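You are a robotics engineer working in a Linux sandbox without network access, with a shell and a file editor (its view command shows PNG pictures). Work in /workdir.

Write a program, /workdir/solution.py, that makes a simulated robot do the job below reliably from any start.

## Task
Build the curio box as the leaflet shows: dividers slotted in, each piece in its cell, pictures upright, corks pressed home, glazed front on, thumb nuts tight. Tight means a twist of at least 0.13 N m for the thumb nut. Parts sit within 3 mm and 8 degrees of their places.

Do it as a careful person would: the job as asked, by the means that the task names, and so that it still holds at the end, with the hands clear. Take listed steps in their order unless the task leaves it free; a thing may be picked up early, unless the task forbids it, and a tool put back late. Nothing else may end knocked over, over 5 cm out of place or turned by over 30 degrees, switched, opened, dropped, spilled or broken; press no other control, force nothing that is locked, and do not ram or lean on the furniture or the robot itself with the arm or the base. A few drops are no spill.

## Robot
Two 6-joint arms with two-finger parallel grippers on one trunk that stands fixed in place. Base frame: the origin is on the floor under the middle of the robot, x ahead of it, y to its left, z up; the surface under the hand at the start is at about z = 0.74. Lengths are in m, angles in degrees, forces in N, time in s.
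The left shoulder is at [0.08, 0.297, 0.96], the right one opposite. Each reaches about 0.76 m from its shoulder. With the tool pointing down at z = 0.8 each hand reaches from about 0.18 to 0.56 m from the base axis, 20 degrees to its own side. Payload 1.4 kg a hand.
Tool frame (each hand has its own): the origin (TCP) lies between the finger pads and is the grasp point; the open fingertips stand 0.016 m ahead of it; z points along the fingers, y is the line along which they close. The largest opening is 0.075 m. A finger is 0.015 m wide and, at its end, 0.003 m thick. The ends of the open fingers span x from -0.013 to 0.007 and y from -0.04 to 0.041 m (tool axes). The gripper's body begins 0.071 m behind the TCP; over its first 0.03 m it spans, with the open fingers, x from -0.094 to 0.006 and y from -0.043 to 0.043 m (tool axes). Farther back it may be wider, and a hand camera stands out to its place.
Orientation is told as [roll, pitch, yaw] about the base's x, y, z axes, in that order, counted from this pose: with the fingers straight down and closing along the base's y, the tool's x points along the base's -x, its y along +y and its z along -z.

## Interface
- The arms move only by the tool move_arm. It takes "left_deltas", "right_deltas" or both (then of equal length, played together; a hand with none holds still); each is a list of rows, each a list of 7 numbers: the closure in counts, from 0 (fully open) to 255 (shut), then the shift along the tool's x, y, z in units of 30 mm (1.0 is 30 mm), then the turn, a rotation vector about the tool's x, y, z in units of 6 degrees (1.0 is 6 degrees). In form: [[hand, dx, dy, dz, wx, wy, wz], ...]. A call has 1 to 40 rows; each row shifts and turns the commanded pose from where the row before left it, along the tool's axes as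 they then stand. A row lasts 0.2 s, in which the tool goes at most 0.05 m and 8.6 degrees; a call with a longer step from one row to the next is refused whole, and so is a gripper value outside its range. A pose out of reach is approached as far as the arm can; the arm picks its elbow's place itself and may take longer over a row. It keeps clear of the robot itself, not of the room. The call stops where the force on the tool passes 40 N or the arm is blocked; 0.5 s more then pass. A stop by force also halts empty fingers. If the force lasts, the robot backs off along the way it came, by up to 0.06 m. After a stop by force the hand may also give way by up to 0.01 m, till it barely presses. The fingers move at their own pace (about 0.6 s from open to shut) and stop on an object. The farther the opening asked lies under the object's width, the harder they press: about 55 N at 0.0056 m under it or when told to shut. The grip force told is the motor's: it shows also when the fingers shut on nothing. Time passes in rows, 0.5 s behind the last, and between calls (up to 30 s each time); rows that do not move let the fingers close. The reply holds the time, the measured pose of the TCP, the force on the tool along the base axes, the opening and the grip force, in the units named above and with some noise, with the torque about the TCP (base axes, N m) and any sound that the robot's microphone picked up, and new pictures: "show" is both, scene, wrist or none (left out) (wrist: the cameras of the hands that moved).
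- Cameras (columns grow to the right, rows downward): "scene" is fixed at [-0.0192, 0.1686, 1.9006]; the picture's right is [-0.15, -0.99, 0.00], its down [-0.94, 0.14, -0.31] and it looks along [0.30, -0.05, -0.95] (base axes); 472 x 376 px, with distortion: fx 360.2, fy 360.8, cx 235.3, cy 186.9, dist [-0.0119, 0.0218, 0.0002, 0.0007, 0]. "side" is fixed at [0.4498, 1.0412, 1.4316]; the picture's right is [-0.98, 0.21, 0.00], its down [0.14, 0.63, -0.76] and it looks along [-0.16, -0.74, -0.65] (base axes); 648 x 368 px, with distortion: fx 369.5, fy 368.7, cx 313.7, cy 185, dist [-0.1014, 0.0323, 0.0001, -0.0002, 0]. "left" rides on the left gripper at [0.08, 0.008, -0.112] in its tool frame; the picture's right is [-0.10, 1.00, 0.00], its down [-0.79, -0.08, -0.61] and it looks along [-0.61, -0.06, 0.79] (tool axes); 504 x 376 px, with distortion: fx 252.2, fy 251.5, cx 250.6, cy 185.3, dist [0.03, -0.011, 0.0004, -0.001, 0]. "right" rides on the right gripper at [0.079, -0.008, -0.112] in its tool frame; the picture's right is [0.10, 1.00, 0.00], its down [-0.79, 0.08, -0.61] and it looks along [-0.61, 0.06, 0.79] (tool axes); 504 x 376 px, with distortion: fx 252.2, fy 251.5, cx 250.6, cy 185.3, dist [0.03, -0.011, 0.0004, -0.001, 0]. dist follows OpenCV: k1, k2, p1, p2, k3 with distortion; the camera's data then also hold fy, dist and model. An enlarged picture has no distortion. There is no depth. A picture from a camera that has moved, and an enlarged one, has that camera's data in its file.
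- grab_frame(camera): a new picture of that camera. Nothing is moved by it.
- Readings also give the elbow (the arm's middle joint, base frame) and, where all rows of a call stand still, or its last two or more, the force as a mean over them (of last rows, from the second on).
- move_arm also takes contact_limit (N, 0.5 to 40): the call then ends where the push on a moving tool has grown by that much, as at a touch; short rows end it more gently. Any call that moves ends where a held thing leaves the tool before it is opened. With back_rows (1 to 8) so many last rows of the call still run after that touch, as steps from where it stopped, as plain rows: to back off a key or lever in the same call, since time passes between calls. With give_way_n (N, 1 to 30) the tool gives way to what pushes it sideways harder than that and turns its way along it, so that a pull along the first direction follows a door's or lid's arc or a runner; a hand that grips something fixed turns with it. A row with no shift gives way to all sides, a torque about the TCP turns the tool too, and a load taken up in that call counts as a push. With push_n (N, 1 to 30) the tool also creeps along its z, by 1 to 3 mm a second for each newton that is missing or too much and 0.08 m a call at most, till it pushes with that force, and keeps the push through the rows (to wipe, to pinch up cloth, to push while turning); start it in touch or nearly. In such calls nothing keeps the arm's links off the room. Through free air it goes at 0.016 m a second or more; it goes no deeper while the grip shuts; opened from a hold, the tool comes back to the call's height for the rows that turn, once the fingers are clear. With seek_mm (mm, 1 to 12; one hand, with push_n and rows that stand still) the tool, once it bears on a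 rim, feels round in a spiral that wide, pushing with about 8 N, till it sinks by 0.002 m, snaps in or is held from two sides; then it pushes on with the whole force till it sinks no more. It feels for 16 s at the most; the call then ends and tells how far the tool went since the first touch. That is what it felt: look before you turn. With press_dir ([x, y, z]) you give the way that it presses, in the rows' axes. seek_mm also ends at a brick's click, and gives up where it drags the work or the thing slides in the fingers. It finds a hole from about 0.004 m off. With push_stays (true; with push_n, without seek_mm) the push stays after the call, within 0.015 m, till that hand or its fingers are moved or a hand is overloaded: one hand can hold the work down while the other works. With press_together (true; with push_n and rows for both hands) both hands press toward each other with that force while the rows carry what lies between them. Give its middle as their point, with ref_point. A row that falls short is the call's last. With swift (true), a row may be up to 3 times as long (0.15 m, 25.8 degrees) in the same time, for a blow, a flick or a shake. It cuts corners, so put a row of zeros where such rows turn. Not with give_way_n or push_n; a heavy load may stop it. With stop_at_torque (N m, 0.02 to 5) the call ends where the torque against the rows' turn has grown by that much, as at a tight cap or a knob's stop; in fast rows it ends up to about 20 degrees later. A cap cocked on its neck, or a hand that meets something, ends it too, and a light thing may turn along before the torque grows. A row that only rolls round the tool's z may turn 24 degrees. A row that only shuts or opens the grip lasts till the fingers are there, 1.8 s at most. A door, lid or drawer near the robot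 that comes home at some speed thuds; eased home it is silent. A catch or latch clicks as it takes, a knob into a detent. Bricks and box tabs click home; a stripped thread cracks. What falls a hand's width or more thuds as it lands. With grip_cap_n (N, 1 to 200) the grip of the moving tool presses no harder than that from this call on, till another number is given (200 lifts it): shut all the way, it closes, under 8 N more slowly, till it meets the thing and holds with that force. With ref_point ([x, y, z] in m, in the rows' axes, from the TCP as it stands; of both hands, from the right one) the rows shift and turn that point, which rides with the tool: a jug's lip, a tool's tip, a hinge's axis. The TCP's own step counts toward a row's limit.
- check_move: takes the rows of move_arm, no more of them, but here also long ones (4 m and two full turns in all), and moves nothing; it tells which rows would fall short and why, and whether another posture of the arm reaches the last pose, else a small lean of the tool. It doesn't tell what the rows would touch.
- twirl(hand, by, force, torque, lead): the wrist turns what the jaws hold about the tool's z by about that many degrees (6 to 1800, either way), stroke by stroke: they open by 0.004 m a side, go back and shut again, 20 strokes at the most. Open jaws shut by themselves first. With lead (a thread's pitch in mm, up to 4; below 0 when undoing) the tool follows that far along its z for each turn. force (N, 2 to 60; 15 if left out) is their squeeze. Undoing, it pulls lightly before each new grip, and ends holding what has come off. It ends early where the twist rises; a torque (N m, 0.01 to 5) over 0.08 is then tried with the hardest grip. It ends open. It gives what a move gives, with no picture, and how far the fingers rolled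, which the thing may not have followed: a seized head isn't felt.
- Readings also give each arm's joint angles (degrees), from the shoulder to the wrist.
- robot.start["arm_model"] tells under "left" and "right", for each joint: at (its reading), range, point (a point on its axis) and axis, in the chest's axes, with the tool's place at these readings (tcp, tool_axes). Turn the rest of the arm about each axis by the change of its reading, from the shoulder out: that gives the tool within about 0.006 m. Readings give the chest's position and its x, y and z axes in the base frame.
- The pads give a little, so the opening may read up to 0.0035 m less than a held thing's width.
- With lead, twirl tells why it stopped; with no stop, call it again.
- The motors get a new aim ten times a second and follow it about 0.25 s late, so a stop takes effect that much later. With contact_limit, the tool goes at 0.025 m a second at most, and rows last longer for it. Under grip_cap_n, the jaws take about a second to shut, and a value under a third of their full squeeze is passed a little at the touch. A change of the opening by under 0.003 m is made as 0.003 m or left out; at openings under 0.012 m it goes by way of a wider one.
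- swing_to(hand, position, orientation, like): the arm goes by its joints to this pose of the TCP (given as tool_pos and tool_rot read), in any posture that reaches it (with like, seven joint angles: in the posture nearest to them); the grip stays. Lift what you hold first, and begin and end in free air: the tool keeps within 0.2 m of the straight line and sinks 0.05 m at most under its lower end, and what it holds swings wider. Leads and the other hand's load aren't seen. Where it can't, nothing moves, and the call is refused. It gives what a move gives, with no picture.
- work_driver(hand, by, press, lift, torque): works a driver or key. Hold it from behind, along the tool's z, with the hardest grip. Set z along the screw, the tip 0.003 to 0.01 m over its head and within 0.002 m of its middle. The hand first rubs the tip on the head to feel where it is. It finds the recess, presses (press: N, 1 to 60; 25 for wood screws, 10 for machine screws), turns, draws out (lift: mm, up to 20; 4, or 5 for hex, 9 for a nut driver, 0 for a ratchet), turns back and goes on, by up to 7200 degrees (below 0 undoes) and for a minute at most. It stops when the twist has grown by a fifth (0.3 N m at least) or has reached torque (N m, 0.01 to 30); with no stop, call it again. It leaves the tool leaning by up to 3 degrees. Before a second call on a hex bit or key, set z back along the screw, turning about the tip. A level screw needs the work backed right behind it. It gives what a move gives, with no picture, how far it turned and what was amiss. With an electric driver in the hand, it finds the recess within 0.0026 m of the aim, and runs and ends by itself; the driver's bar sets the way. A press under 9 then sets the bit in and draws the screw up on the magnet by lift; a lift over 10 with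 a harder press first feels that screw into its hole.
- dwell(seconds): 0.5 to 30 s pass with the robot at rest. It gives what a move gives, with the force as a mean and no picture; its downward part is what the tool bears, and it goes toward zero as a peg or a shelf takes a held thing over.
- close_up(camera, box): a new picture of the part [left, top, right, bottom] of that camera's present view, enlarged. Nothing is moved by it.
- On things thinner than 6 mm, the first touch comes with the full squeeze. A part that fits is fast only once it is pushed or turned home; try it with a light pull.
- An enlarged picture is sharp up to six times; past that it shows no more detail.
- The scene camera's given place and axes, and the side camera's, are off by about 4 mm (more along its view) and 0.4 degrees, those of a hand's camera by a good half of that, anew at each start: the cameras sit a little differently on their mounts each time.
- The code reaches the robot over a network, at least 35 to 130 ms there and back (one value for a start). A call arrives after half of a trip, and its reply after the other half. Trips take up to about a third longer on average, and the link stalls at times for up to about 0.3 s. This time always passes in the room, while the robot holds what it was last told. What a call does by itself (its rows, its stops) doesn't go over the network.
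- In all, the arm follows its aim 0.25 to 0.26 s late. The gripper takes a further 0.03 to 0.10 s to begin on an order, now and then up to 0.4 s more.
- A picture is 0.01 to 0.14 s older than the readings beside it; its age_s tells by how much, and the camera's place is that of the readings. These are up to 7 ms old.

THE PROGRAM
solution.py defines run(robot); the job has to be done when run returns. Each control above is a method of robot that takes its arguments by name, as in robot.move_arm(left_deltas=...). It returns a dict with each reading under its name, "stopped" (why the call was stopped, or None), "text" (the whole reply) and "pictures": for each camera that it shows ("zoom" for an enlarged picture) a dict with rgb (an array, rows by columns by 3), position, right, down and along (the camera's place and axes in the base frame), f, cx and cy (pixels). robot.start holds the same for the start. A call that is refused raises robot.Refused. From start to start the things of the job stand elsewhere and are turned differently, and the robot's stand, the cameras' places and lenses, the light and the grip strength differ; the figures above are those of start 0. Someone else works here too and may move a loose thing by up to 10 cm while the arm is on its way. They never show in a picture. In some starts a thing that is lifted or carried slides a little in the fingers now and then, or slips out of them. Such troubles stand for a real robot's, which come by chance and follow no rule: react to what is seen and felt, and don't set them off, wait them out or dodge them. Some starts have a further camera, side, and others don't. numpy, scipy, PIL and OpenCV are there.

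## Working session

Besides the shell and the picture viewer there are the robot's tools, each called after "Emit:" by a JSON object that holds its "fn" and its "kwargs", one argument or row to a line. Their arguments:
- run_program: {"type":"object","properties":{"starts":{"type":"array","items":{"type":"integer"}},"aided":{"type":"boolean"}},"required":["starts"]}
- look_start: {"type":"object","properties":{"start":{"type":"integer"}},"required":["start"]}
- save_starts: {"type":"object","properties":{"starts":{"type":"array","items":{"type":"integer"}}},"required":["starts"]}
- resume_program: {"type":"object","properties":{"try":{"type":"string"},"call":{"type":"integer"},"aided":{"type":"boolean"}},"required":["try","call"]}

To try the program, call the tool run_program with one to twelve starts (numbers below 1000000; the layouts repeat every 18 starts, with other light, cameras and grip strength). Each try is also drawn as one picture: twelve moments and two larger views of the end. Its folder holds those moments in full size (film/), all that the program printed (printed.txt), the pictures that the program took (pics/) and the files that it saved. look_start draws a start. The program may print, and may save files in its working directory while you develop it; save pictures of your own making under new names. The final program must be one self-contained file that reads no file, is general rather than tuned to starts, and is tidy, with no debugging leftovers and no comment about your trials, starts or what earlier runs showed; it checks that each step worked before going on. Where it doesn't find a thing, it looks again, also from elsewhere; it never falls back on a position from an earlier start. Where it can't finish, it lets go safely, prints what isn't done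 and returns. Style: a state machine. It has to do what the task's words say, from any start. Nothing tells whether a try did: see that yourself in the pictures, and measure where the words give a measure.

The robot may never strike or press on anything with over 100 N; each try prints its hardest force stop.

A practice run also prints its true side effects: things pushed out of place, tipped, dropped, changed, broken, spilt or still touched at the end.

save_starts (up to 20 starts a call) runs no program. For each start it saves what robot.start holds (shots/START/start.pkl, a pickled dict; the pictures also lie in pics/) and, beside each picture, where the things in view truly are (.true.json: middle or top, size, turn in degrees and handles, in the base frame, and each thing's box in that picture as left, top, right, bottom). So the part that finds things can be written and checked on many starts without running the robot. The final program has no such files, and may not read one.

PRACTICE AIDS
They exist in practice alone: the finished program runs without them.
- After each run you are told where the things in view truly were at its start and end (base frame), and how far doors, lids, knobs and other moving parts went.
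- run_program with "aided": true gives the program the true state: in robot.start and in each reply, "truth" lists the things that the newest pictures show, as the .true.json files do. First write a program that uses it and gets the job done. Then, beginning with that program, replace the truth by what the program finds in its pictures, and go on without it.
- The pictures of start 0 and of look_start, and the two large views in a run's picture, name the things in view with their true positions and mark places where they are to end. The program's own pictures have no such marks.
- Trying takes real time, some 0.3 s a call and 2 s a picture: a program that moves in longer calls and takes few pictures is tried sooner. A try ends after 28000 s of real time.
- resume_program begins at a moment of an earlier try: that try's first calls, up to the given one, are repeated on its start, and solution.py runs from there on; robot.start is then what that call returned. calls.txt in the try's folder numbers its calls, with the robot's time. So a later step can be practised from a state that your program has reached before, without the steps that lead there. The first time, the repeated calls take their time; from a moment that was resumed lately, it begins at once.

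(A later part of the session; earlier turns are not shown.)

```bash
cd /workdir && cat src/pb_job.py
```

```text
# ---------------------------------------------------------------------------------------------
# The job

PARKED = {side: np.array([sign * 80, 5, 94, 72, 0, 0]) * DEG for side, sign in zip(SIDES, (1, -1))}


def calibration_views(arm, case, terrain, count):
    """Joint readings, as different as can be, at which the hand's camera shows the case."""
    views = []
    for yaw, lean, bank, distance, x in itertools.product((0, -35, 35, -70, 70), (20, 0, 40), (0, -20, 20),
                                                          (0.22, 0.19, 0.26), (0, -0.06, 0.06)):
        axes = pointing(bearing(arm.side, case[:3, 3]) + yaw * DEG, lean * DEG, bank * DEG)
        pose = looking_at(arm, apply(case, [x, 0, 0.02]), axes, distance)
        q = arm.angles(pose)
        if arm.slack(q) > 4 * DEG and terrain.clearance(body_points(arm, q) - UP * 0.03, 12):
            views.append(q)
    chosen = views[:1]
    while len(chosen) < min(count, len(views)):
        chosen.append(max(views, key=lambda q: norm((chosen - q) * [3, 2, 1.5, 1, 1, 0.6]).min()))
    return chosen


def learn_from_view(arm, known):
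    """Takes the case and the fingers in the hand's picture into the calibration, which has had `known` such views."""
    calibration, picture, best = arm.calibration, arm.picture(), None
    for roll in (0, -3, 3, -6, 6) if known < 3 else (0,):
        start = picture.pose @ at(yaw=roll * DEG) @ inv(picture.pose) @ calibration.case()
        fit = Fit([picture], start, CASE, [TABLE, arm.hand()], [0.02] * 3 + [0.1] * 3, axes=arm.pose,
                  reach=56 if known < 2 else 30, rounds=(8, 6, 4, 3, 2, 2))
        best = fit if best is None or fit.score > best.score else best
        if best.score > 0.75:
            break
    note("  view", known, best.score, best.count, inv(arm.pose) @ best.pose @ inv(calibration.case()) @ arm.pose)  #D
    keep("view", picture, best, [TABLE, arm.hand()], best.score < 0.65)  #D
    if best.score < 0.65 or not calibration.update(arm.side, arm.q, best, calibration.case, [0.5 * MM] * 3 + [0.1 * DEG] * 3):
        return False
    picture.pose, ends, roots = arm.camera, finger_models(75, FINGER), finger_models(75)
    fit = Fit([picture], arm.pose, ends[:6] + ends[8:14], [TABLE, (arm.pose, roots[6:8] + roots[14:] + [PALM])],
              [0.004] * 3 + [0.002] * 3, reach=0 if known else 12)
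    note("  fingers", fit.score, inv(arm.pose) @ fit.pose)  #D
    if fit.score > 0.6:
        calibration.update(arm.side, arm.q, fit, lambda state: calibration.tool(arm.side, arm.q, state),
                           [0.3 * MM] * 3 + [5 * DEG] * 3)
    return True


class Job:
    """The state machine. Each state does one step, checks it, and returns the next state.

    `part` is the part in work, `route` its way, and `held` its pose in the tool's frame while it is in the jaws.
    """
    TRIES = 20

    def __init__(self, robot):
        self.robot, self.bench, self.calibration = robot, Bench(robot), Calibration()
        self.arms = [Arm(robot, side, self.calibration) for side in SIDES]
        self.part, self.route, self.held, self.origin, self.calibrated = self.bench.parts[0], None, None, None, False

    def run(self):
        state = self.survey
        state = resumed(self, state)  #D
        while state:
            try:
                entered(self, state)  #D
                state = state()
            except (Trouble, self.robot.Refused) as trouble:
                print(f"{self.part.name}: {trouble}")
                note("TROUBLE", self.part.name, str(trouble))  #D
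                state = self.retry(self.recover) if state != self.finish else None
            except Exception:  #D
                state = crashed(self)  #D
        undone = [part.name for part in self.bench.parts if not part.done]
        print("Not done: " + ", ".join(undone) if undone else "The curio box is built.")

    def retry(self, state, count=1):
        """Counts a try at the part in work, and leads on to this state while tries are left."""
        self.part.tries += count
        return state if self.part.tries <= self.TRIES else self.finish

    def other(self, arm):
        return self.arms[arm is self.arms[0]]

    def swing(self, arm, q):
        waypoints = plan_swing(arm, q, self.bench.terrain(), self.other(arm))
        if waypoints is None:
            raise Trouble(f"the {arm.side} arm has no free way")
        arm.swing(*waypoints, pause=2)

    def go(self, arm, pose):
        self.swing(arm, arm.angles(pose))

    def park(self, *arms):
        for arm in sorted(arms, key=lambda arm: -arm.pose[2, 3]):
            if np.abs(arm.q - PARKED[arm.side]).max() > 8 * DEG:
                self.swing(arm, PARKED[arm.side])
            if not arm.in_step or norm((arm.command - arm.reading)[:3, 3]) > 0.012:
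                arm.get_in_step()

    def look_from(self, arm, pose):
        self.park(self.other(arm))
        arm.jaws(0.075)
        self.go(arm, pose)

    def look_again(self, arms, points):
        """Brings a hand's camera to another view of these points, a new one with each try. Returns its arm, if there is one."""
        options = viewpoints(arms, points, self.bench.terrain(self.part))[:12]
        if not options:
            return None
        arm, pose = options[5 * self.part.tries % len(options)]
        self.look_from(arm, pose)
        return arm

    def hover(self):
        route = self.route
        self.park(self.other(route.arm))
        route.arm.jaws(0 if route.deed == "drag" else self.part.opening(route.touch), grip_cap_n=200)
        self.go(route.arm, raised(self.part.pose @ route.touch, 0.07 if route.deed == "drag" else HOVER))

    def take_hold(self):
        """Comes down on the part and shuts the jaws on it."""
        part, route, arm = self.part, self.route, self.route.arm
        self.origin = part.pose @ route.touch
        arm.settle(raised(self.origin, 0.027), 1.5 * MM, 3 * MM)
        arm.nudge(self.origin, pause=1)
        arm.settle(self.origin, 1.2 * MM)
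        note("  at grip", inv(self.origin) @ arm.pose, arm.force)  #D
        arm.jaws(0, grip_cap_n=40 if part.small else 200)
        note("  shut", arm.width / MM, arm.reply[arm.side + "_finger_force"], inv(self.origin) @ arm.pose, arm.force)  #D
        if not self.holds() or arm.width > part.width(route.grip) + 3 * MM:
            raise Trouble("the jaws haven't shut on it")

    def holds(self):
        return self.route.arm.width > max(self.part.width(self.route.grip) - 5 * MM, MM)

    def let_go(self, pose, opening=16 * MM):
        """Opens the jaws on a part that stands at this pose, and draws the hand up."""
        arm = self.route.arm
        arm.swing(inverse(arm.side, blend(arm.command, arm.reading, 0.7)))
        arm.jaws(max(arm.width + RELEASE + MM, opening))
        self.part.pose, self.held, arm.load = pose, None, NO_LOAD
        arm.line(raised(arm.pose, 0.06))

    def follow_case(self, before):
        """Keeps the route's end in the case, which stood at `before`."""
        if self.bench.in_case(self.bench.case @ inv(before) @ self.route.end):
            self.route = self.route._replace(end=self.bench.case @ inv(before) @ self.route.end)

    # The states

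    def survey(self):
        self.park(*self.arms)
        self.bench.survey(self.arms)
        if not self.calibrated:
            return self.calibrate
        return self.search if self.bench.missing() else self.choose

    def calibrate(self):
        bench = self.bench
        self.calibration.expect_case(bench.case)
        for arm in self.arms:
            self.park(self.other(arm))
            known = 0
            for q in calibration_views(arm, bench.case, bench.terrain(), 12):
                if known < 7:
                    self.swing(arm, q)
                    arm.swing(pause=6 if known < 2 else 0)
                    known += learn_from_view(arm, known)
            if known < 4:
                raise Trouble(f"the {arm.side} camera doesn't show the case")
        note("calibrated", inv(bench.case) @ self.calibration.case(), self.calibration.state[:20] / MM, self.calibration.state[20:40] / MM)  #D
        bench.move_all(self.calibration.case() @ inv(bench.case))
        self.calibrated = True
        return self.search if bench.missing() else self.choose

    def search(self):
        """Looks with the hands' cameras for the parts that the scene camera doesn't show."""
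        bench = self.bench
        for points in bench.blind_spots():
            wanted = [part for part in bench.missing() if part.small]
            for arm, pose in viewpoints(self.arms, points, bench.terrain())[:1] if wanted else ():
                self.look_from(arm, pose)
                picture = arm.picture()
                area = points[:, :2].mean(0) + np.array([[-0.15], [0.15]])
                view = Overview([picture], area, [PLATE, arm.hand(), (bench.leaflet, EASEL)])
                view.keep_to(bench.mat)
                view.hide(bench.covers(), 3)
                note("  search", points.mean(0) / MM, len(points))  #D
                keep("search", picture)  #D
                bench.assign(view, wanted)
        if bench.missing():
            bench.checked = [(pose, name) for pose, name in bench.checked if name]
        return self.choose

    def choose(self):
        """Takes up the next part of the leaflet, and of several like pieces the one that is easiest to get."""
        bench = self.bench
        waiting = [part for part in bench.parts if not part.done]
        if not waiting:
            return self.finish
        part = waiting[0]
        if part.name == "short divider":
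            part = max((twin for twin in waiting if twin.name == part.name), key=lambda twin: gap_xy(bench.case @ twin.goal, bench.rack))
        self.part = part
        if part.placed:
            return self.press if part.kind == "cork" else self.screw
        pieces = [twin for twin in waiting if twin.name == part.name and twin.pose is not None]
        if not pieces or bench.disturbed():
            return self.retry(self.survey)
        stages, routes = bench.stages(part), {}
        for piece in pieces:
            router = Router(self.arms, part, bench.case @ part.goal, bench.terrain(piece))
            route = router.best(piece.pose, stages)
            if route is None and part.small and not any(routes.values()):
                route = plan_drag(self.arms, part, piece.pose, router)
            note("  route", piece.pose[:2, 3] / MM, route and (route.cost, route.deed, route.arm.side, np.arccos(-route.grip[2, 2]) / DEG, route.grip[0, 3] / MM, np.arcsin(route.touch[2, 1]) / DEG, route.end[:2, 3] / MM))  #D
            routes[piece] = route
        stock, handle = [piece for piece in pieces if piece in bench.stock()], None
        if stock and (astray(bench.rack, bench.home) or not all(routes.values())):
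            handle = min(bench.stock(), key=lambda piece: piece.pose[0, 3])
            if not any(route for piece, route in routes.items() if piece is not handle):
                shift = plan_shift(self.arms, bench, handle, [piece for piece in stock if piece is not handle] or stock)
                note("  shift", shift and (shift.cost, inv(bench.home) @ shift.end @ inv(handle.pose) @ bench.rack, np.arcsin(shift.touch[2, 1]) / DEG))  #D
                if shift:
                    self.part, self.route = handle, shift
                    return self.approach
        options = [(route.cost - 20 * bench.in_case(piece.pose) + 50 * (route.deed == "drag" or piece is handle), route, piece)
                   for piece, route in routes.items() if route]
        if not options:
            print(f"{part.name}: it is out of reach")
            return self.retry(self.survey, 3)
        _, self.route, piece = min(options, key=lambda option: option[0])
        part.pose, piece.pose = piece.pose, part.pose
        return self.approach

    def approach(self):
        """Brings the hand over the part and measures it, from a second side if need be."""
        bench, part, route, arm, expected = self.bench, self.part, self.route, self.route.arm, self.part.pose
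        self.hover()
        found = bench.locate(arm, part)
        away = found is None and self.look_again([arm], apply(expected, part.outline[::1 + len(part.outline) // 12]))
        if away:
            found = bench.locate(arm, part)
        if found is None:
            if part.small:
                bench.checked.append((expected, None))
                part.pose = None
            return self.retry(self.survey)
        if found is not part or gap_yaw(part.pose, expected) > 12 * DEG or arm.slack(arm.angles(part.pose @ route.touch)) < DEG:
            return self.retry(self.choose)
        if away:
            self.hover()
        return {"drag": self.drag, "shift": self.shift}.get(route.deed, self.grip)

    def drag(self):
        """Draws a far part nearer, with a light touch on its far edge."""
        part, arm = self.part, self.route.arm
        start, way = part.pose @ self.route.touch, (self.route.end - part.pose)[:3, 3] * [1, 1, 0]
        note("  true", true_at(part.name, part.pose, self.robot))  #D
        arm.line(raised(start, 0.02))
        arm.settle(raised(start, 0.008), MM, 2 * MM)
        note("  at drag", inv(start) @ arm.pose, arm.force)  #D
        press = 3
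        arm.swing(*(arm.leaning(arm.angles(start), FINGERTIP, -UP * force) for force in np.linspace(0, press, 5)), pause=2)
        note("  touch", (arm.pose[:3, 3] - start[:3, 3]) / MM, arm.force, true_at(part.name, part.pose, self.robot))  #D
        before = arm.pose
        for share in np.arange(1, 4) / 3:
            arm.swing(*(arm.leaning(arm.angles(shifted(start, way * s)), FINGERTIP, -UP * press) for s in np.linspace(share - 1 / 3, share, 5)[1:]))
            note("  pulled", (arm.pose[:3, 3] - start[:3, 3]) / MM, arm.force, true_at(part.name, part.pose, self.robot))  #D
            keep("pull", arm.picture())  #D
        part.pose = levelled(shifted(part.pose, arm.pose[:3, 3] - before[:3, 3]))
        arm.line(raised(arm.pose, 0.01), raised(arm.pose, 0.06), step=15 * MM)
        note("  dragged", true_at(part.name, part.pose, self.robot))  #D
        return self.retry(self.choose)

    def shift(self):
        """Slides the rack over the mat, holding it by one of its dividers."""
        bench, part, route, arm = self.bench, self.part, self.route, self.route.arm
        seat, end = inv(bench.rack) @ part.pose, route.end @ route.touch
        end = shifted(end, (route.end - end @ inv(route.grip))[:3, 3] * [1, 1, 0] - 2 * MM * UP)
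        self.take_hold()
        note("  rack truth", true_rack(self.robot))  #D
        arm.line(end, step=8 * MM, turn=2 * DEG)
        arm.settle(end, 2 * MM, 4 * MM, 3)
        note("  shifted", inv(end) @ arm.pose, arm.force, arm.width / MM, true_rack(self.robot))  #D
        bench.move_rack(levelled(arm.pose @ inv(route.grip) @ inv(seat)))
        self.let_go(part.pose, 24 * MM)
        if not bench.find_rack(arm.picture(), [arm.hand()]):
            raise Trouble("the rack isn't where it was put")
        note("  rack truth", true_rack(self.robot))  #D
        return self.retry(self.choose)

    def grip(self):
        """Takes the part, lifts it and measures how it sits in the fingers."""
        bench, part, route, arm = self.bench, self.part, self.route, self.route.arm
        racked = part in bench.stock()
        self.take_hold()
        self.held = part.pinched(inv(arm.pose) @ part.pose, route.grip[:3, 1])
        part.pose, arm.load = None, apply(self.held, part.outline)
        if part.small:
            self.measure_held([0.002, 0.0005, 0.002, 0.01, 0.004, 0.01], (-4, -2, 2, 4))
        arm.line(raised(self.origin, HOVER + 0.012), step=10 * MM)
        if part.small:
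            self.measure_held([0.001, 0.0005, 0.001, 0.01, 0.004, 0.01], ())
        if not self.holds():
            raise Trouble("it hasn't come along")
        if racked:
            bench.find_rack(arm.picture(), [arm.hand(), (arm.pose @ self.held, part.bulk)])
        return self.carry()

    def carry(self):
        return self.put_down if self.route.deed == "stage" and self.part.small else self.insert

    def measure_held(self, sigma, depths):
        arm = self.route.arm
        fit = self.bench.close_fit(arm, arm.picture(), arm.pose, self.part, arm.pose @ self.held, sigma, depths=depths)
        note("  held", fit.score, fit.count, inv(arm.pose) @ fit.pose @ inv(self.held), "ideal", inv(arm.pose) @ fit.pose @ self.route.grip)  #D
        if fit.score > 0.45:
            self.held = inv(arm.pose) @ fit.pose

    def put_down(self):
        """Sets the part on the mat, from where it is taken again with another grip or by the other hand."""
        arm = self.route.arm
        target = self.route.end @ inv(self.held)
        self.go(arm, raised(target, HOVER))
        arm.settle(raised(target, 0.012), 2 * MM, 3 * MM)
        arm.settle(raised(target, -0.003), 2 * MM, MM, 4)
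        note("  down", inv(target) @ arm.pose, arm.force)  #D
        self.let_go(levelled(arm.pose @ self.held))
        return self.retry(self.choose)

    def insert(self):
        """Brings the part over its place and feeds it in."""
        bench, part, route, arm = self.bench, self.part, self.route, self.route.arm
        helper = None if part.small else self.other(arm)
        self.go(arm, raised(route.end, max(0.065, part.entry - part.goal[2, 3] + 0.04)) @ inv(self.held))
        tool, before = bench.sight(arm, [(arm.pose @ self.held, part.bulk)])[1], bench.case
        note("  over", inv(tool) @ arm.pose, bench.score)  #D
        if gap_xy(tool, arm.pose) > 5 * MM:
            bench.follow_case(arm, tool)
            self.follow_case(before)
        insertion = Insertion(bench, arm, helper, part, self.held, self.route.end)
        if helper:
            stand = insertion.helper_pose(bench.terrain())
            if stand is None:
                insertion.helper = None
            else:
                helper.jaws(0.075)
                self.go(helper, stand)
        insertion.look(wide=True)
        seated = insertion.slot_in() if part.kind == "divider" else insertion.drop_in()
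        self.held = insertion.held
        if not seated:
            if part.small:
                self.route = route._replace(deed="stage", end=self.origin @ inv(route.touch))
            raise Trouble("it doesn't go in")
        if part.kind == "nut":
            return self.start_nut
        self.let_go(insertion.goal)
        return self.check if route.deed == "insert" else self.retry(self.choose)

    def check(self):
        """Looks whether the part has stayed in its place, from other sides too if it doesn't seem so."""
        bench, part, arm, poses = self.bench, self.part, self.route.arm, []
        goal = bench.case @ part.goal
        top = apply(goal, part.points[part.points[:, 2] > part.points[:, 2].max() - MM]) + 3 * MM * UP
        for _ in range(4):
            pose = bench.in_place(arm, part)
            note("  true", true_of(part.name, part.pose))  #D
            if pose is not None and norm(apply(pose, part.points) - apply(goal, part.points)).max() < 3.5 * MM:
                part.pose, part.placed, part.done = goal, True, part.kind != "cork"
                return self.choose
            poses += [pose] * (pose is not None)
            part.tries += 1
            arm = len(poses) < 2 and self.look_again(self.arms, top)
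            if not arm:
                break
        part.pose = poses[-1] if poses else None
        raise Trouble("it isn't in its place")

    def press(self):
        """Presses a cork home."""
        bench, cork = self.bench, self.part
        top, terrain, options = apply(cork.pose, [0, 0, 0.016]), bench.terrain(), []
        for arm, lean, yaw in itertools.product(self.arms, (15, 25, 35), (0, -25, 25)):
            axes = pointing(bearing(arm.side, top) + yaw * DEG, lean * DEG)
            pose = frame(axes, top - axes @ FINGERTIP)
            options.append((strain(arm, raised(pose, 0.004), 0, terrain) + 0.2 * lean + 0.1 * abs(yaw) + (arm is not self.route.arm), arm, pose))
        cost, arm, pose = min(options, key=lambda option: option[0])
        note("  press with", cost, arm.side, np.arccos(-pose[2, 2]) / DEG, arm.angles(pose) / DEG)  #D
        if cost == np.inf:
            raise Trouble("no hand gets at it")
        self.park(self.other(arm))
        arm.jaws(0, grip_cap_n=200)
        self.go(arm, raised(pose, HOVER))
        if not press_cork(bench, arm, pose):
            raise Trouble("it hasn't gone home")
        cork.goal = at(*cork.goal[:2, 3], CORK_HOME * MM)
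        cork.pose, cork.done = bench.case @ cork.goal, True
        return self.choose

    def start_nut(self):
        """Gives a nut its first turn before the jaws let go of it."""
        bench, nut, arm = self.bench, self.part, self.route.arm
        self.held, arm.load, nut.pose, nut.placed = None, NO_LOAD, bench.case @ nut.goal, True
        bench.follow_case(arm, bench.sight(arm)[1])
        screwing = Screwing(bench, arm, nut, self.route.grip)
        if screwing.grasp():
            screwing.turn()
        screwing.back()
        return self.tighten(screwing)

    def screw(self):
        """Comes back to a nut that is on its stud."""
        arm = self.route.arm
        screwing = Screwing(self.bench, arm, self.part, self.route.grip)
        start = screwing.tool_at(0)
        self.park(self.other(arm))
        arm.jaws(NUT_OPENING)
        self.go(arm, raised(start, HOVER))
        arm.line(raised(start, 0.012))
        arm.settle(start)
        return self.tighten(screwing)

    def tighten(self, screwing):
        nut, arm, unseen = self.part, screwing.arm, 0
        for _ in range(int(3600 * DEG / screwing.angle)):
            unseen = 0 if screwing.measure() else unseen + 1
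            if unseen > 3 or not screwing.grasp():
                if unseen:
                    nut.pose, nut.placed = None, False
                raise Trouble("it isn't seen on its stud" if unseen else "the jaws have missed it")
            if screwing.turn():
                arm.jaws(NUT_OPENING)
                nut.goal = at(*nut.goal[:2, 3], NUT_SEATED * MM)
                nut.pose, nut.done = self.bench.case @ nut.goal, True
                arm.line(raised(arm.pose, 0.06), pause=2)
                arm.get_in_step()
                return self.choose
            screwing.back()
        raise Trouble("it doesn't get tight")

    def recover(self):
        """Draws the hands up. A part that is still held goes on its way; else the bench is surveyed anew."""
        if self.held is not None and not self.holds():
            self.held, self.route.arm.load = None, NO_LOAD
        for arm in sorted(self.arms, key=lambda arm: -arm.pose[2, 3]):
            with contextlib.suppress(Trouble):
                if arm.pose[2, 3] < TABLE_Z + 0.11:
                    if arm.closure == 255 and arm.width > MM and not len(arm.load):
                        arm.jaws(arm.width + 0.012)
                    arm.line(raised(arm.pose, 0.05))
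                self.park(arm)
        if self.held is None:
            return self.survey
        self.park(*self.arms)
        before = self.bench.case
        self.bench.find_case(self.bench.scene(), [PLATE] + [arm_body(arm) for arm in self.arms])
        self.follow_case(before)
        return self.carry()

    def finish(self):
        """Puts back what is still held, and takes the hands clear."""
        if self.held is not None:
            self.go(self.route.arm, raised(self.origin, HOVER))
            self.route.arm.settle(raised(self.origin, 0.015))
            self.route.arm.settle(self.origin, 1.5 * MM, tries=3)
            self.let_go(self.route.arm.pose @ self.held)
        self.park(*self.arms)


def run(robot):
    robot = Logged(robot)  #D
    Job(robot).run()
```

```bash
cd /workdir && cat src/p8_bench.py
```

```text
# ---------------------------------------------------------------------------------------------
# What is known of the bench

class Bench:
    """The poses of the case, the rack, the leaflet and the parts, and the ways to measure them.

    Of the fixed cameras, the one that looks down most steeply serves as the scene camera. `checked` lists the places
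    that a hand's camera has looked at, each with the name of what it found there, or with None.
    """

    def __init__(self, robot):
        self.robot, self.parts, pictures = robot, kit(), robot.start["pictures"]
        self.camera = min((name for name in pictures if name not in SIDES), key=lambda name: pictures[name]["along"][2])
        self.case = self.rack = self.home = self.leaflet = self.mat = self.spaces = self.unseen = None
        self.fix, self.checked = np.eye(4), []

    def missing(self):
        return [part for part in self.parts if part.pose is None]

    def others(self, but=None):
        return [part for part in self.parts if part is not but and part.pose is not None]

    def stock(self):
        """The dividers in the rack."""
        return [part for part in self.others() if part.kind == "divider"
                and (np.abs((inv(self.rack) @ part.pose)[:2, 3]) < [0.15, 0.048]).all()]

    def bodies(self, but=None, rack=True):
        parts = [part for part in self.others(but) if rack or part not in self.stock()]
        return [(self.case, CASE)] + [(self.rack, RACK)] * rack + [(part.pose, part.bulk) for part in parts]

    def covers(self):
        """All that stands on the mat, with the panes of the glazed front."""
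        return self.bodies() + [(part.pose, FRONT_PANE) for part in self.others() if part.kind == "front"]

    def terrain(self, but=None, rack=True):
        if self.leaflet is None:
            return Terrain([])
        return Terrain(self.bodies(but, rack), self.leaflet, self.mat)

    def marks(self):
        """The case with the large parts that are built in."""
        return CASE + [Posed(part.goal, solid) for part in self.parts if part.placed and not part.small
                       for solid in part.solids]

    def in_case(self, pose):
        return (np.abs((inv(self.case) @ pose)[:2, 3]) < [0.135, 0.072]).all()

    def rack_marks(self):
        """The rack with the dividers that are in it."""
        return RACK + [Posed(inv(self.rack) @ part.pose, solid) for part in self.stock() for solid in part.solids]

    def move_case(self, pose):
        for part in self.others() if self.case is not None else ():
            if self.in_case(part.pose):
                part.pose = pose @ inv(self.case) @ part.pose
        self.case = pose

    def move_rack(self, pose):
        if self.rack is None:
            self.rack = self.home = pose
            for part, (_, (x, y)) in zip(self.parts, RACK_SLOTS):
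                part.pose = pose @ at(x * MM, y * MM, 5 * MM)
        for part in self.stock():
            part.pose = pose @ inv(self.rack) @ part.pose
        self.rack = pose

    def move_all(self, change):
        """Corrects all that the scene camera has told."""
        self.fix, self.case, self.rack, self.home, self.leaflet = (
            change @ pose for pose in (self.fix, self.case, self.rack, self.home, self.leaflet))
        self.mat, self.spaces, self.unseen = (apply(change, points) for points in (self.mat, self.spaces, self.unseen))
        for part in self.others():
            part.pose = change @ part.pose

    def scene(self):
        picture = Picture(self.robot.grab_frame(camera=self.camera)["pictures"][self.camera])
        picture.pose = self.fix @ picture.told
        return picture

    def find_case(self, whole, hiding):
        """Finds the case in the scene picture. The first time, its size also tells the camera's true height."""
        view = Overview([whole], BENCH, hiding)
        view.keep_to(view.outline())
        contents = [Posed(part.goal, solid) for part in self.parts if part.placed and part.small for solid in part.solids]
        likeness, pose = view.find_large(self.marks() + contents, self.case)
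        zoom = close_up(self.robot, self.camera, whole, apply(pose, block_hull((-160, 160), (-95, 95), (0, 60)).corners()))
        fit = Fit([zoom], pose, self.marks(), [TABLE, (pose, contents)],
                  [0.005, 0.005, 0.01 if self.case is None else 1e-4, 1e-3, 1e-3, 0.03], reach=12)
        note("find_case", likeness, fit.score, inv(pose) @ fit.pose, inv(pose if self.case is None else self.case) @ fit.pose)  #D
        if likeness < 0.5 or fit.score < 0.35:
            raise Trouble("the case isn't found")
        if self.case is None:
            self.fix = levelled(fit.pose) @ inv(fit.pose)
            whole.pose = self.fix @ whole.told
        self.move_case(levelled(fit.pose))

    def find_leaflet(self, view, hiding):
        """Finds the leaflet, which faces the robot from behind the case."""
        fits = []
        for y in (-0.15, 0, 0.15):
            pose = on_table(self.case[0, 3] + 0.15, self.case[1, 3] + y)
            for reach, step in ((0.08, 4), (0.02, 2)):
                pose = view.match(pose, LEAFLET, reach, step)[1]
            fits += [Fit(view.pictures[:1], pose @ at(y=aside), LEAFLET, [TABLE, (self.case, CASE), *hiding],
                         [0.01, 0.01, 0.001, 0.001, 0.001, 0.05], reach=8, blind=True) for aside in (0, -0.02, 0.02)]
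        self.leaflet = levelled(max(fits, key=lambda fit: fit.score + 2 * view.match(levelled(fit.pose), LEAFLET, 3 * MM, 2)[0]).pose)
        note("leaflet", (self.leaflet - self.case)[:2, 3] / MM)  #D

    def survey(self, arms):
        """Finds everything that the scene camera shows."""
        whole, hiding = self.scene(), [PLATE] + [arm_body(arm) for arm in arms]
        self.find_case(whole, hiding)
        view = Overview(scan(self.robot, self.camera, whole, BENCH), BENCH, hiding)
        self.mat = view.outline()
        inland = cv2.erode(view.keep_to(self.mat), np.ones((21, 21)), borderValue=0) > 0
        self.spaces = view.points[::20, ::20][inland[::20, ::20]]
        view.hide([(self.case, self.marks())])
        likeness, rack = view.find_large(FULL_RACK if self.rack is None else self.rack_marks(), self.rack)
        if likeness < 0.5:
            raise Trouble("the rack isn't found")
        self.move_rack(rack)
        view.hide([(rack, FULL_RACK)], 3)
        front = next(part for part in self.parts if part.kind == "front")
        if not front.placed and (front.pose is None or not self.in_case(front.pose)):
            likeness, pose = view.find_large(FRONT)
            front.pose = None if likeness < 0.5 else self.case @ front.goal if self.in_case(pose) else pose
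            view.hide([(pose, FRONT_PANE)] * (likeness > 0.5), 3)
        if self.leaflet is None:
            self.find_leaflet(view, hiding)
        view.hide([(self.leaflet, EASEL)], 3)
        self.unseen = view.points[::10, ::10][(inland & ~view.seen)[::10, ::10]]
        self.assign(view, [part for part in self.parts if part.small and not part.placed])

    def assign(self, view, parts):
        """Shares out the spots in a view among these parts. A part whose place is hidden stays where it was."""
        def known(spot):
            pose = max(spot.values(), key=lambda match: match[0])[1]
            return next((name for place, name in self.checked[::-1] if gap_xy(place, pose) < 0.012), "")

        spots = [spot for spot in view.find_small({part.name: part.solids for part in parts}) if known(spot) is not None]
        scores = np.full((len(parts), len(spots) + len(parts)), 0.58)
        for row, part in zip(scores, parts):
            row[:len(spots)] = [spot[part.name][0] + 0.3 * (known(spot) == part.name)
                                + 0.06 * (part.pose is not None and gap_xy(part.pose, spot[part.name][1]) < 0.02) for spot in spots]
        for part, column in zip(parts, linear_sum_assignment(scores, maximize=True)[1]):
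            if column < len(spots):
                part.pose = spots[column][part.name][1]
            elif part.pose is not None and view.share(view.seen, apply(part.pose, part.middle)) > 0.7:
                part.pose = None
        note("assign", len(spots), [p.name for p in parts if p.pose is None], np.sort(scores.max(1))[:3])  #D

    def disturbed(self):
        """Whether the scene picture shows bare mat where something should be. Small parts that are gone count as missing."""
        view = Overview([self.scene()], BENCH)
        gone = [part for part in self.others() if part.small and not part.placed
                and view.share(view.bare, apply(part.pose, part.middle)) > 0.65]
        for part in gone:
            note("gone", part.name, part.pose[:2, 3] / MM)  #D
            part.pose = None
        points = [apply(self.case, [x, y, 0.02]) for x in (-0.12, 0.12) for y in (-0.055, 0.055)]
        points += [apply(self.rack, [x, y, 0.012]) for x in (-0.135, 0.135) for y in (-0.03, 0.03)]
        points += [apply(part.pose, [x, y, 0.006]) for part in self.others() if part.kind == "front"
                   for x in (-0.133, 0.133) for y in (-0.07, 0.07)]
        shares = [view.share(view.bare, point) for point in points]
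        if max(shares) > 0.4: note("disturbed", max(shares), points[int(np.argmax(shares))] / MM)  #D
        return bool(gone) or max(shares) > 0.65

    def sight(self, arm, hiding=(), fix=None):
        """A picture of the hand's camera and the tool's pose, both set right by the case that it shows, or else by `fix`."""
        picture = arm.picture()
        scenery = [TABLE, arm.hand(), *hiding] + [(part.pose, part.bulk) for part in self.parts if part.placed and part.small]
        best = None
        for reach in (9, 26):
            fit = Fit([picture], self.case, self.marks(), scenery, np.array([0.004] * 3 + [0.01] * 3) * reach / 9,
                      axes=arm.pose, reach=reach, rounds=(4, 3, 2, 2))
            best = fit if best is None or fit.score > best.score + 0.05 else best
            if best.score > 0.55:
                break
        self.score = best.score, best.count  #D
        if best.score < 0.45: keep("sight", picture, best, scenery)  #D
        if best.score > (0.3 if fix is None else 0.4):
            fix = self.case @ inv(best.pose)
        elif fix is None:
            raise Trouble("the hand's camera doesn't show the case where it was")
        picture.pose = fix @ picture.pose
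        return picture, fix @ arm.pose

    def follow_case(self, arm, tool, share=1.0):
        """Moves the case toward where the arm's readings put it, given the tool's pose from a sight."""
        self.move_case(blend(self.case, levelled(frame(self.case[:3, :3], (arm.pose @ inv(tool) @ self.case)[:3, 3])), share))

    def close_fit(self, arm, picture, tool, part, pose, sigma, axes=None, scenery=(), depths=(-4, -2, 2, 4)):
        """Fits a small part to a close-up. `sigma` holds in the tool's axes unless others are given."""
        zoom = close_up(self.robot, arm.side, picture, part.around(pose, 1.3))
        middle, scenery = apply(pose, part.middle), [arm.hand(tool, 1.0), *scenery]
        variants = [shifted(pose, unit(middle - zoom.pose[:3, 3]) * depth * MM) for depth in depths]
        fit = Fit([zoom], pose, part.bulk, scenery, sigma, axes=frame(tool[:3, :3] if axes is None else axes, middle),
                  reach=24, blind=True, rounds=(5, 4, 3, 2), variants=variants)
        keep("close", zoom, fit, scenery, fit.score < 0.5)  #D
        return fit

    def find_rack(self, picture, hiding):
        """Measures the rack in a picture of a hand's camera. Tells whether it shows it standing on the mat."""
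        around = [self.rack @ at(x * MM, y * MM, 0, turn * DEG)
                  for x in (-14, 0, 14) for y in range(-18, 19, 6) for turn in range(-6, 7, 3)]
        fits = []
        for reach, variants in ((14, ()), (8, around)):
            if not fits or fits[0].score < 0.55:
                fits.append(Fit([picture], self.rack, self.rack_marks(), [TABLE, *hiding], [0.01, 0.01, 1e-4, 1e-3, 1e-3, 0.05],
                                reach=reach, variants=variants))
        fit = max(fits, key=lambda fit: fit.score)
        note("  rack", [fit.score for fit in fits], fit.count, inv(self.rack) @ fit.pose, "home", inv(self.home) @ fit.pose)  #D
        keep("rack", picture, fit, [TABLE, *hiding], fit.score < 0.6)  #D
        if fit.score > 0.35:
            self.move_rack(levelled(fit.pose))
        return fit.score > 0.35

    def guesses(self, arm, picture, part):
        """What may stand at a small part's place on the mat: the likeliest parts, one of a kind, with their poses."""
        here, best = levelled(part.pose), {}
        view = Overview([picture], here[:2, 3] + np.array([[-0.09], [0.09]]), [arm.hand(), (self.rack, RACK), (self.case, CASE)])
        for rival in {rival.name: rival for rival in self.parts + [part] if rival.small and not rival.placed}.values():
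            if rival.kind == "block":
                drawn, pose = read_block(picture, here, rival.name, 17, range(-42, 43, 6))
                likeness = (drawn + view.match(pose, rival.solids, 3 * MM)[0]) / 2
            else:
                likeness, pose = view.match(here, rival.solids, 0.016)
            likeness += 0.03 * (rival is part) + 0.07 * (rival.kind == part.kind)
            if likeness > best.get(rival.kind, [0.55])[0]:
                best[rival.kind] = likeness, rival, pose
        note("  locate", part.name, [(g[1].name, g[0], (inv(here) @ g[2])[:2, 3] / MM) for g in best.values()])  #D
        ranked = sorted(best.values(), key=lambda guess: -guess[0])
        return [(rival, pose) for likeness, rival, pose in ranked if likeness > ranked[0][0] - 0.12 or rival.kind == part.kind]

    def hover_fit(self, arm, picture, part, pose):
        scenery = [TABLE, arm.hand()] + (self.bodies(part) if not part.small or self.in_case(pose) else [(self.case, CASE)])
        sigma = [0.002 if part.kind == "divider" else 0.006, 0.006, 0.001, 0.002, 0.002, 1e-4 if part.turns is ROUND else 0.05]
        fit = Fit([picture], pose, part.solids, scenery, sigma, reach=16 if part.kind == "front" else 6)
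        note("  hover", fit.score, fit.count, inv(pose) @ fit.pose)  #D
        keep("hover", picture, fit, scenery, fit.score < 0.4)  #D
        return fit

    def verify(self, arm, picture, part, guesses):
        """The best fit of a small part to a close-up, from these guesses at its pose."""
        rough = sorted((self.hover_fit(arm, picture, part, pose) for pose in guesses), key=lambda fit: -fit.score)
        tried, fits = [], []
        for pose in [fit.pose for fit in rough] + guesses[:1]:
            if all(fit.score < 0.7 and gap_xy(pose, other) > 1.5 * MM for fit, other in zip(fits, tried)):
                tried.append(pose)
                fits.append(self.close_fit(arm, picture, arm.pose, part, pose, [0.003] * 3 + [0.002, 0.002, 1e-4 if part.turns is ROUND else 0.03],
                                           np.eye(3), self.bodies(part) if self.in_case(pose) else ()))
                note("  close", fits[-1].score, fits[-1].count, inv(pose) @ fits[-1].pose)  #D
        return max(fits, key=lambda fit: fit.score)

    def locate(self, arm, part):
        """Measures a part with the hand's camera. Returns the part that it turns out to be, or None where it shows none."""
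        picture = arm.picture()
        if not part.small:
            if part in self.stock() and not self.find_rack(picture, [arm.hand()]):
                return None
            fit = self.hover_fit(arm, picture, part, part.pose)
            if fit.score < 0.4:
                return None
            part.pose = fit.pose
            return part
        inside = self.in_case(part.pose)
        for found, guess in [(part, part.pose)] if inside else self.guesses(arm, picture, part):
            fit = self.verify(arm, picture, found, [guess] + [levelled(part.pose)] * (not inside and found.kind != "block"))
            if fit.score > (0.45 if found.kind == "block" else 0.55):
                if found.kind == "reel":
                    name = read_reel(fit.views[0].picture, fit.pose)
                    found = next((reel for reel in self.parts if reel.name == name and not reel.placed), found)
                self.checked.append((fit.pose, found.name))
                part.pose, found.pose = found.pose, fit.pose
                return found
        return None

    def in_place(self, arm, part):
        """Where the hand's camera shows a part that should be in its place; None where it doesn't show it there."""
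        goal = self.case @ part.goal
        try:
            picture, tool = self.sight(arm, [(goal, part.bulk)])
        except Trouble:
            return None
        if part.small:
            fit = self.close_fit(arm, picture, tool, part, goal, [0.002] * 3 + [0.02, 0.02, 0.02 if part.kind == "block" else 1e-4],
                                 np.eye(3), self.bodies(part), ())
        else:
            scenery = [TABLE, arm.hand(tool)] + self.bodies(part)
            fit = Fit([picture], goal, part.solids, scenery, [0.001, 0.001, 0.003, 0.01, 0.02, 0.005], reach=5)
            keep("check", picture, fit, scenery, fit.score < 0.5)  #D
        note("  offset", fit.score, fit.count, inv(goal) @ fit.pose, self.score)  #D
        return fit.pose if fit.score > 0.3 else None

    def blind_spots(self):
        """Groups of points on the free mat that the scene camera hasn't shown, the largest first."""
        terrain = Terrain(self.covers(), self.leaflet, self.mat)
        points, groups = np.array([point for point in self.unseen if terrain.clearance(point[None] - 8 * MM * UP, 7)]), []
        while len(points) > 3:
            near = norm(points[:, None] - points) < 0.09
            near = near[near.sum(1).argmax()]
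            groups.append(points[near][::1 + near.sum() // 12])
            points = points[~near]
        return groups

    def stages(self, part):
        """Places to put a part down on its way: free slots for a short divider, free spots on the mat for a small part."""
        if part.name == "short divider":
            return [self.case @ twin.goal for twin in self.parts if twin.name == part.name and twin is not part
                    and not any(gap_xy(other.pose, self.case @ twin.goal) < 0.01 for other in self.others() if other.name == part.name)]
        terrain, spots = self.terrain(), []
        disc = np.array([[r * np.cos(a), r * np.sin(a), 0.002] for r in (0.008, 0.02, 0.032) for a in ROUND])
        for x, y, _ in sorted(self.spaces, key=lambda space: norm(space[:2] - [0.33, 0])) if part.small else ():
            if len(spots) < 20 and terrain.clearance(apply(on_table(x, y), disc), 7):
                spots.append(on_table(x, y))
        return [spot @ at(yaw=yaw) for spot in spots for yaw in (ROUND[::2] if part.kind == "block" else [0])]
```

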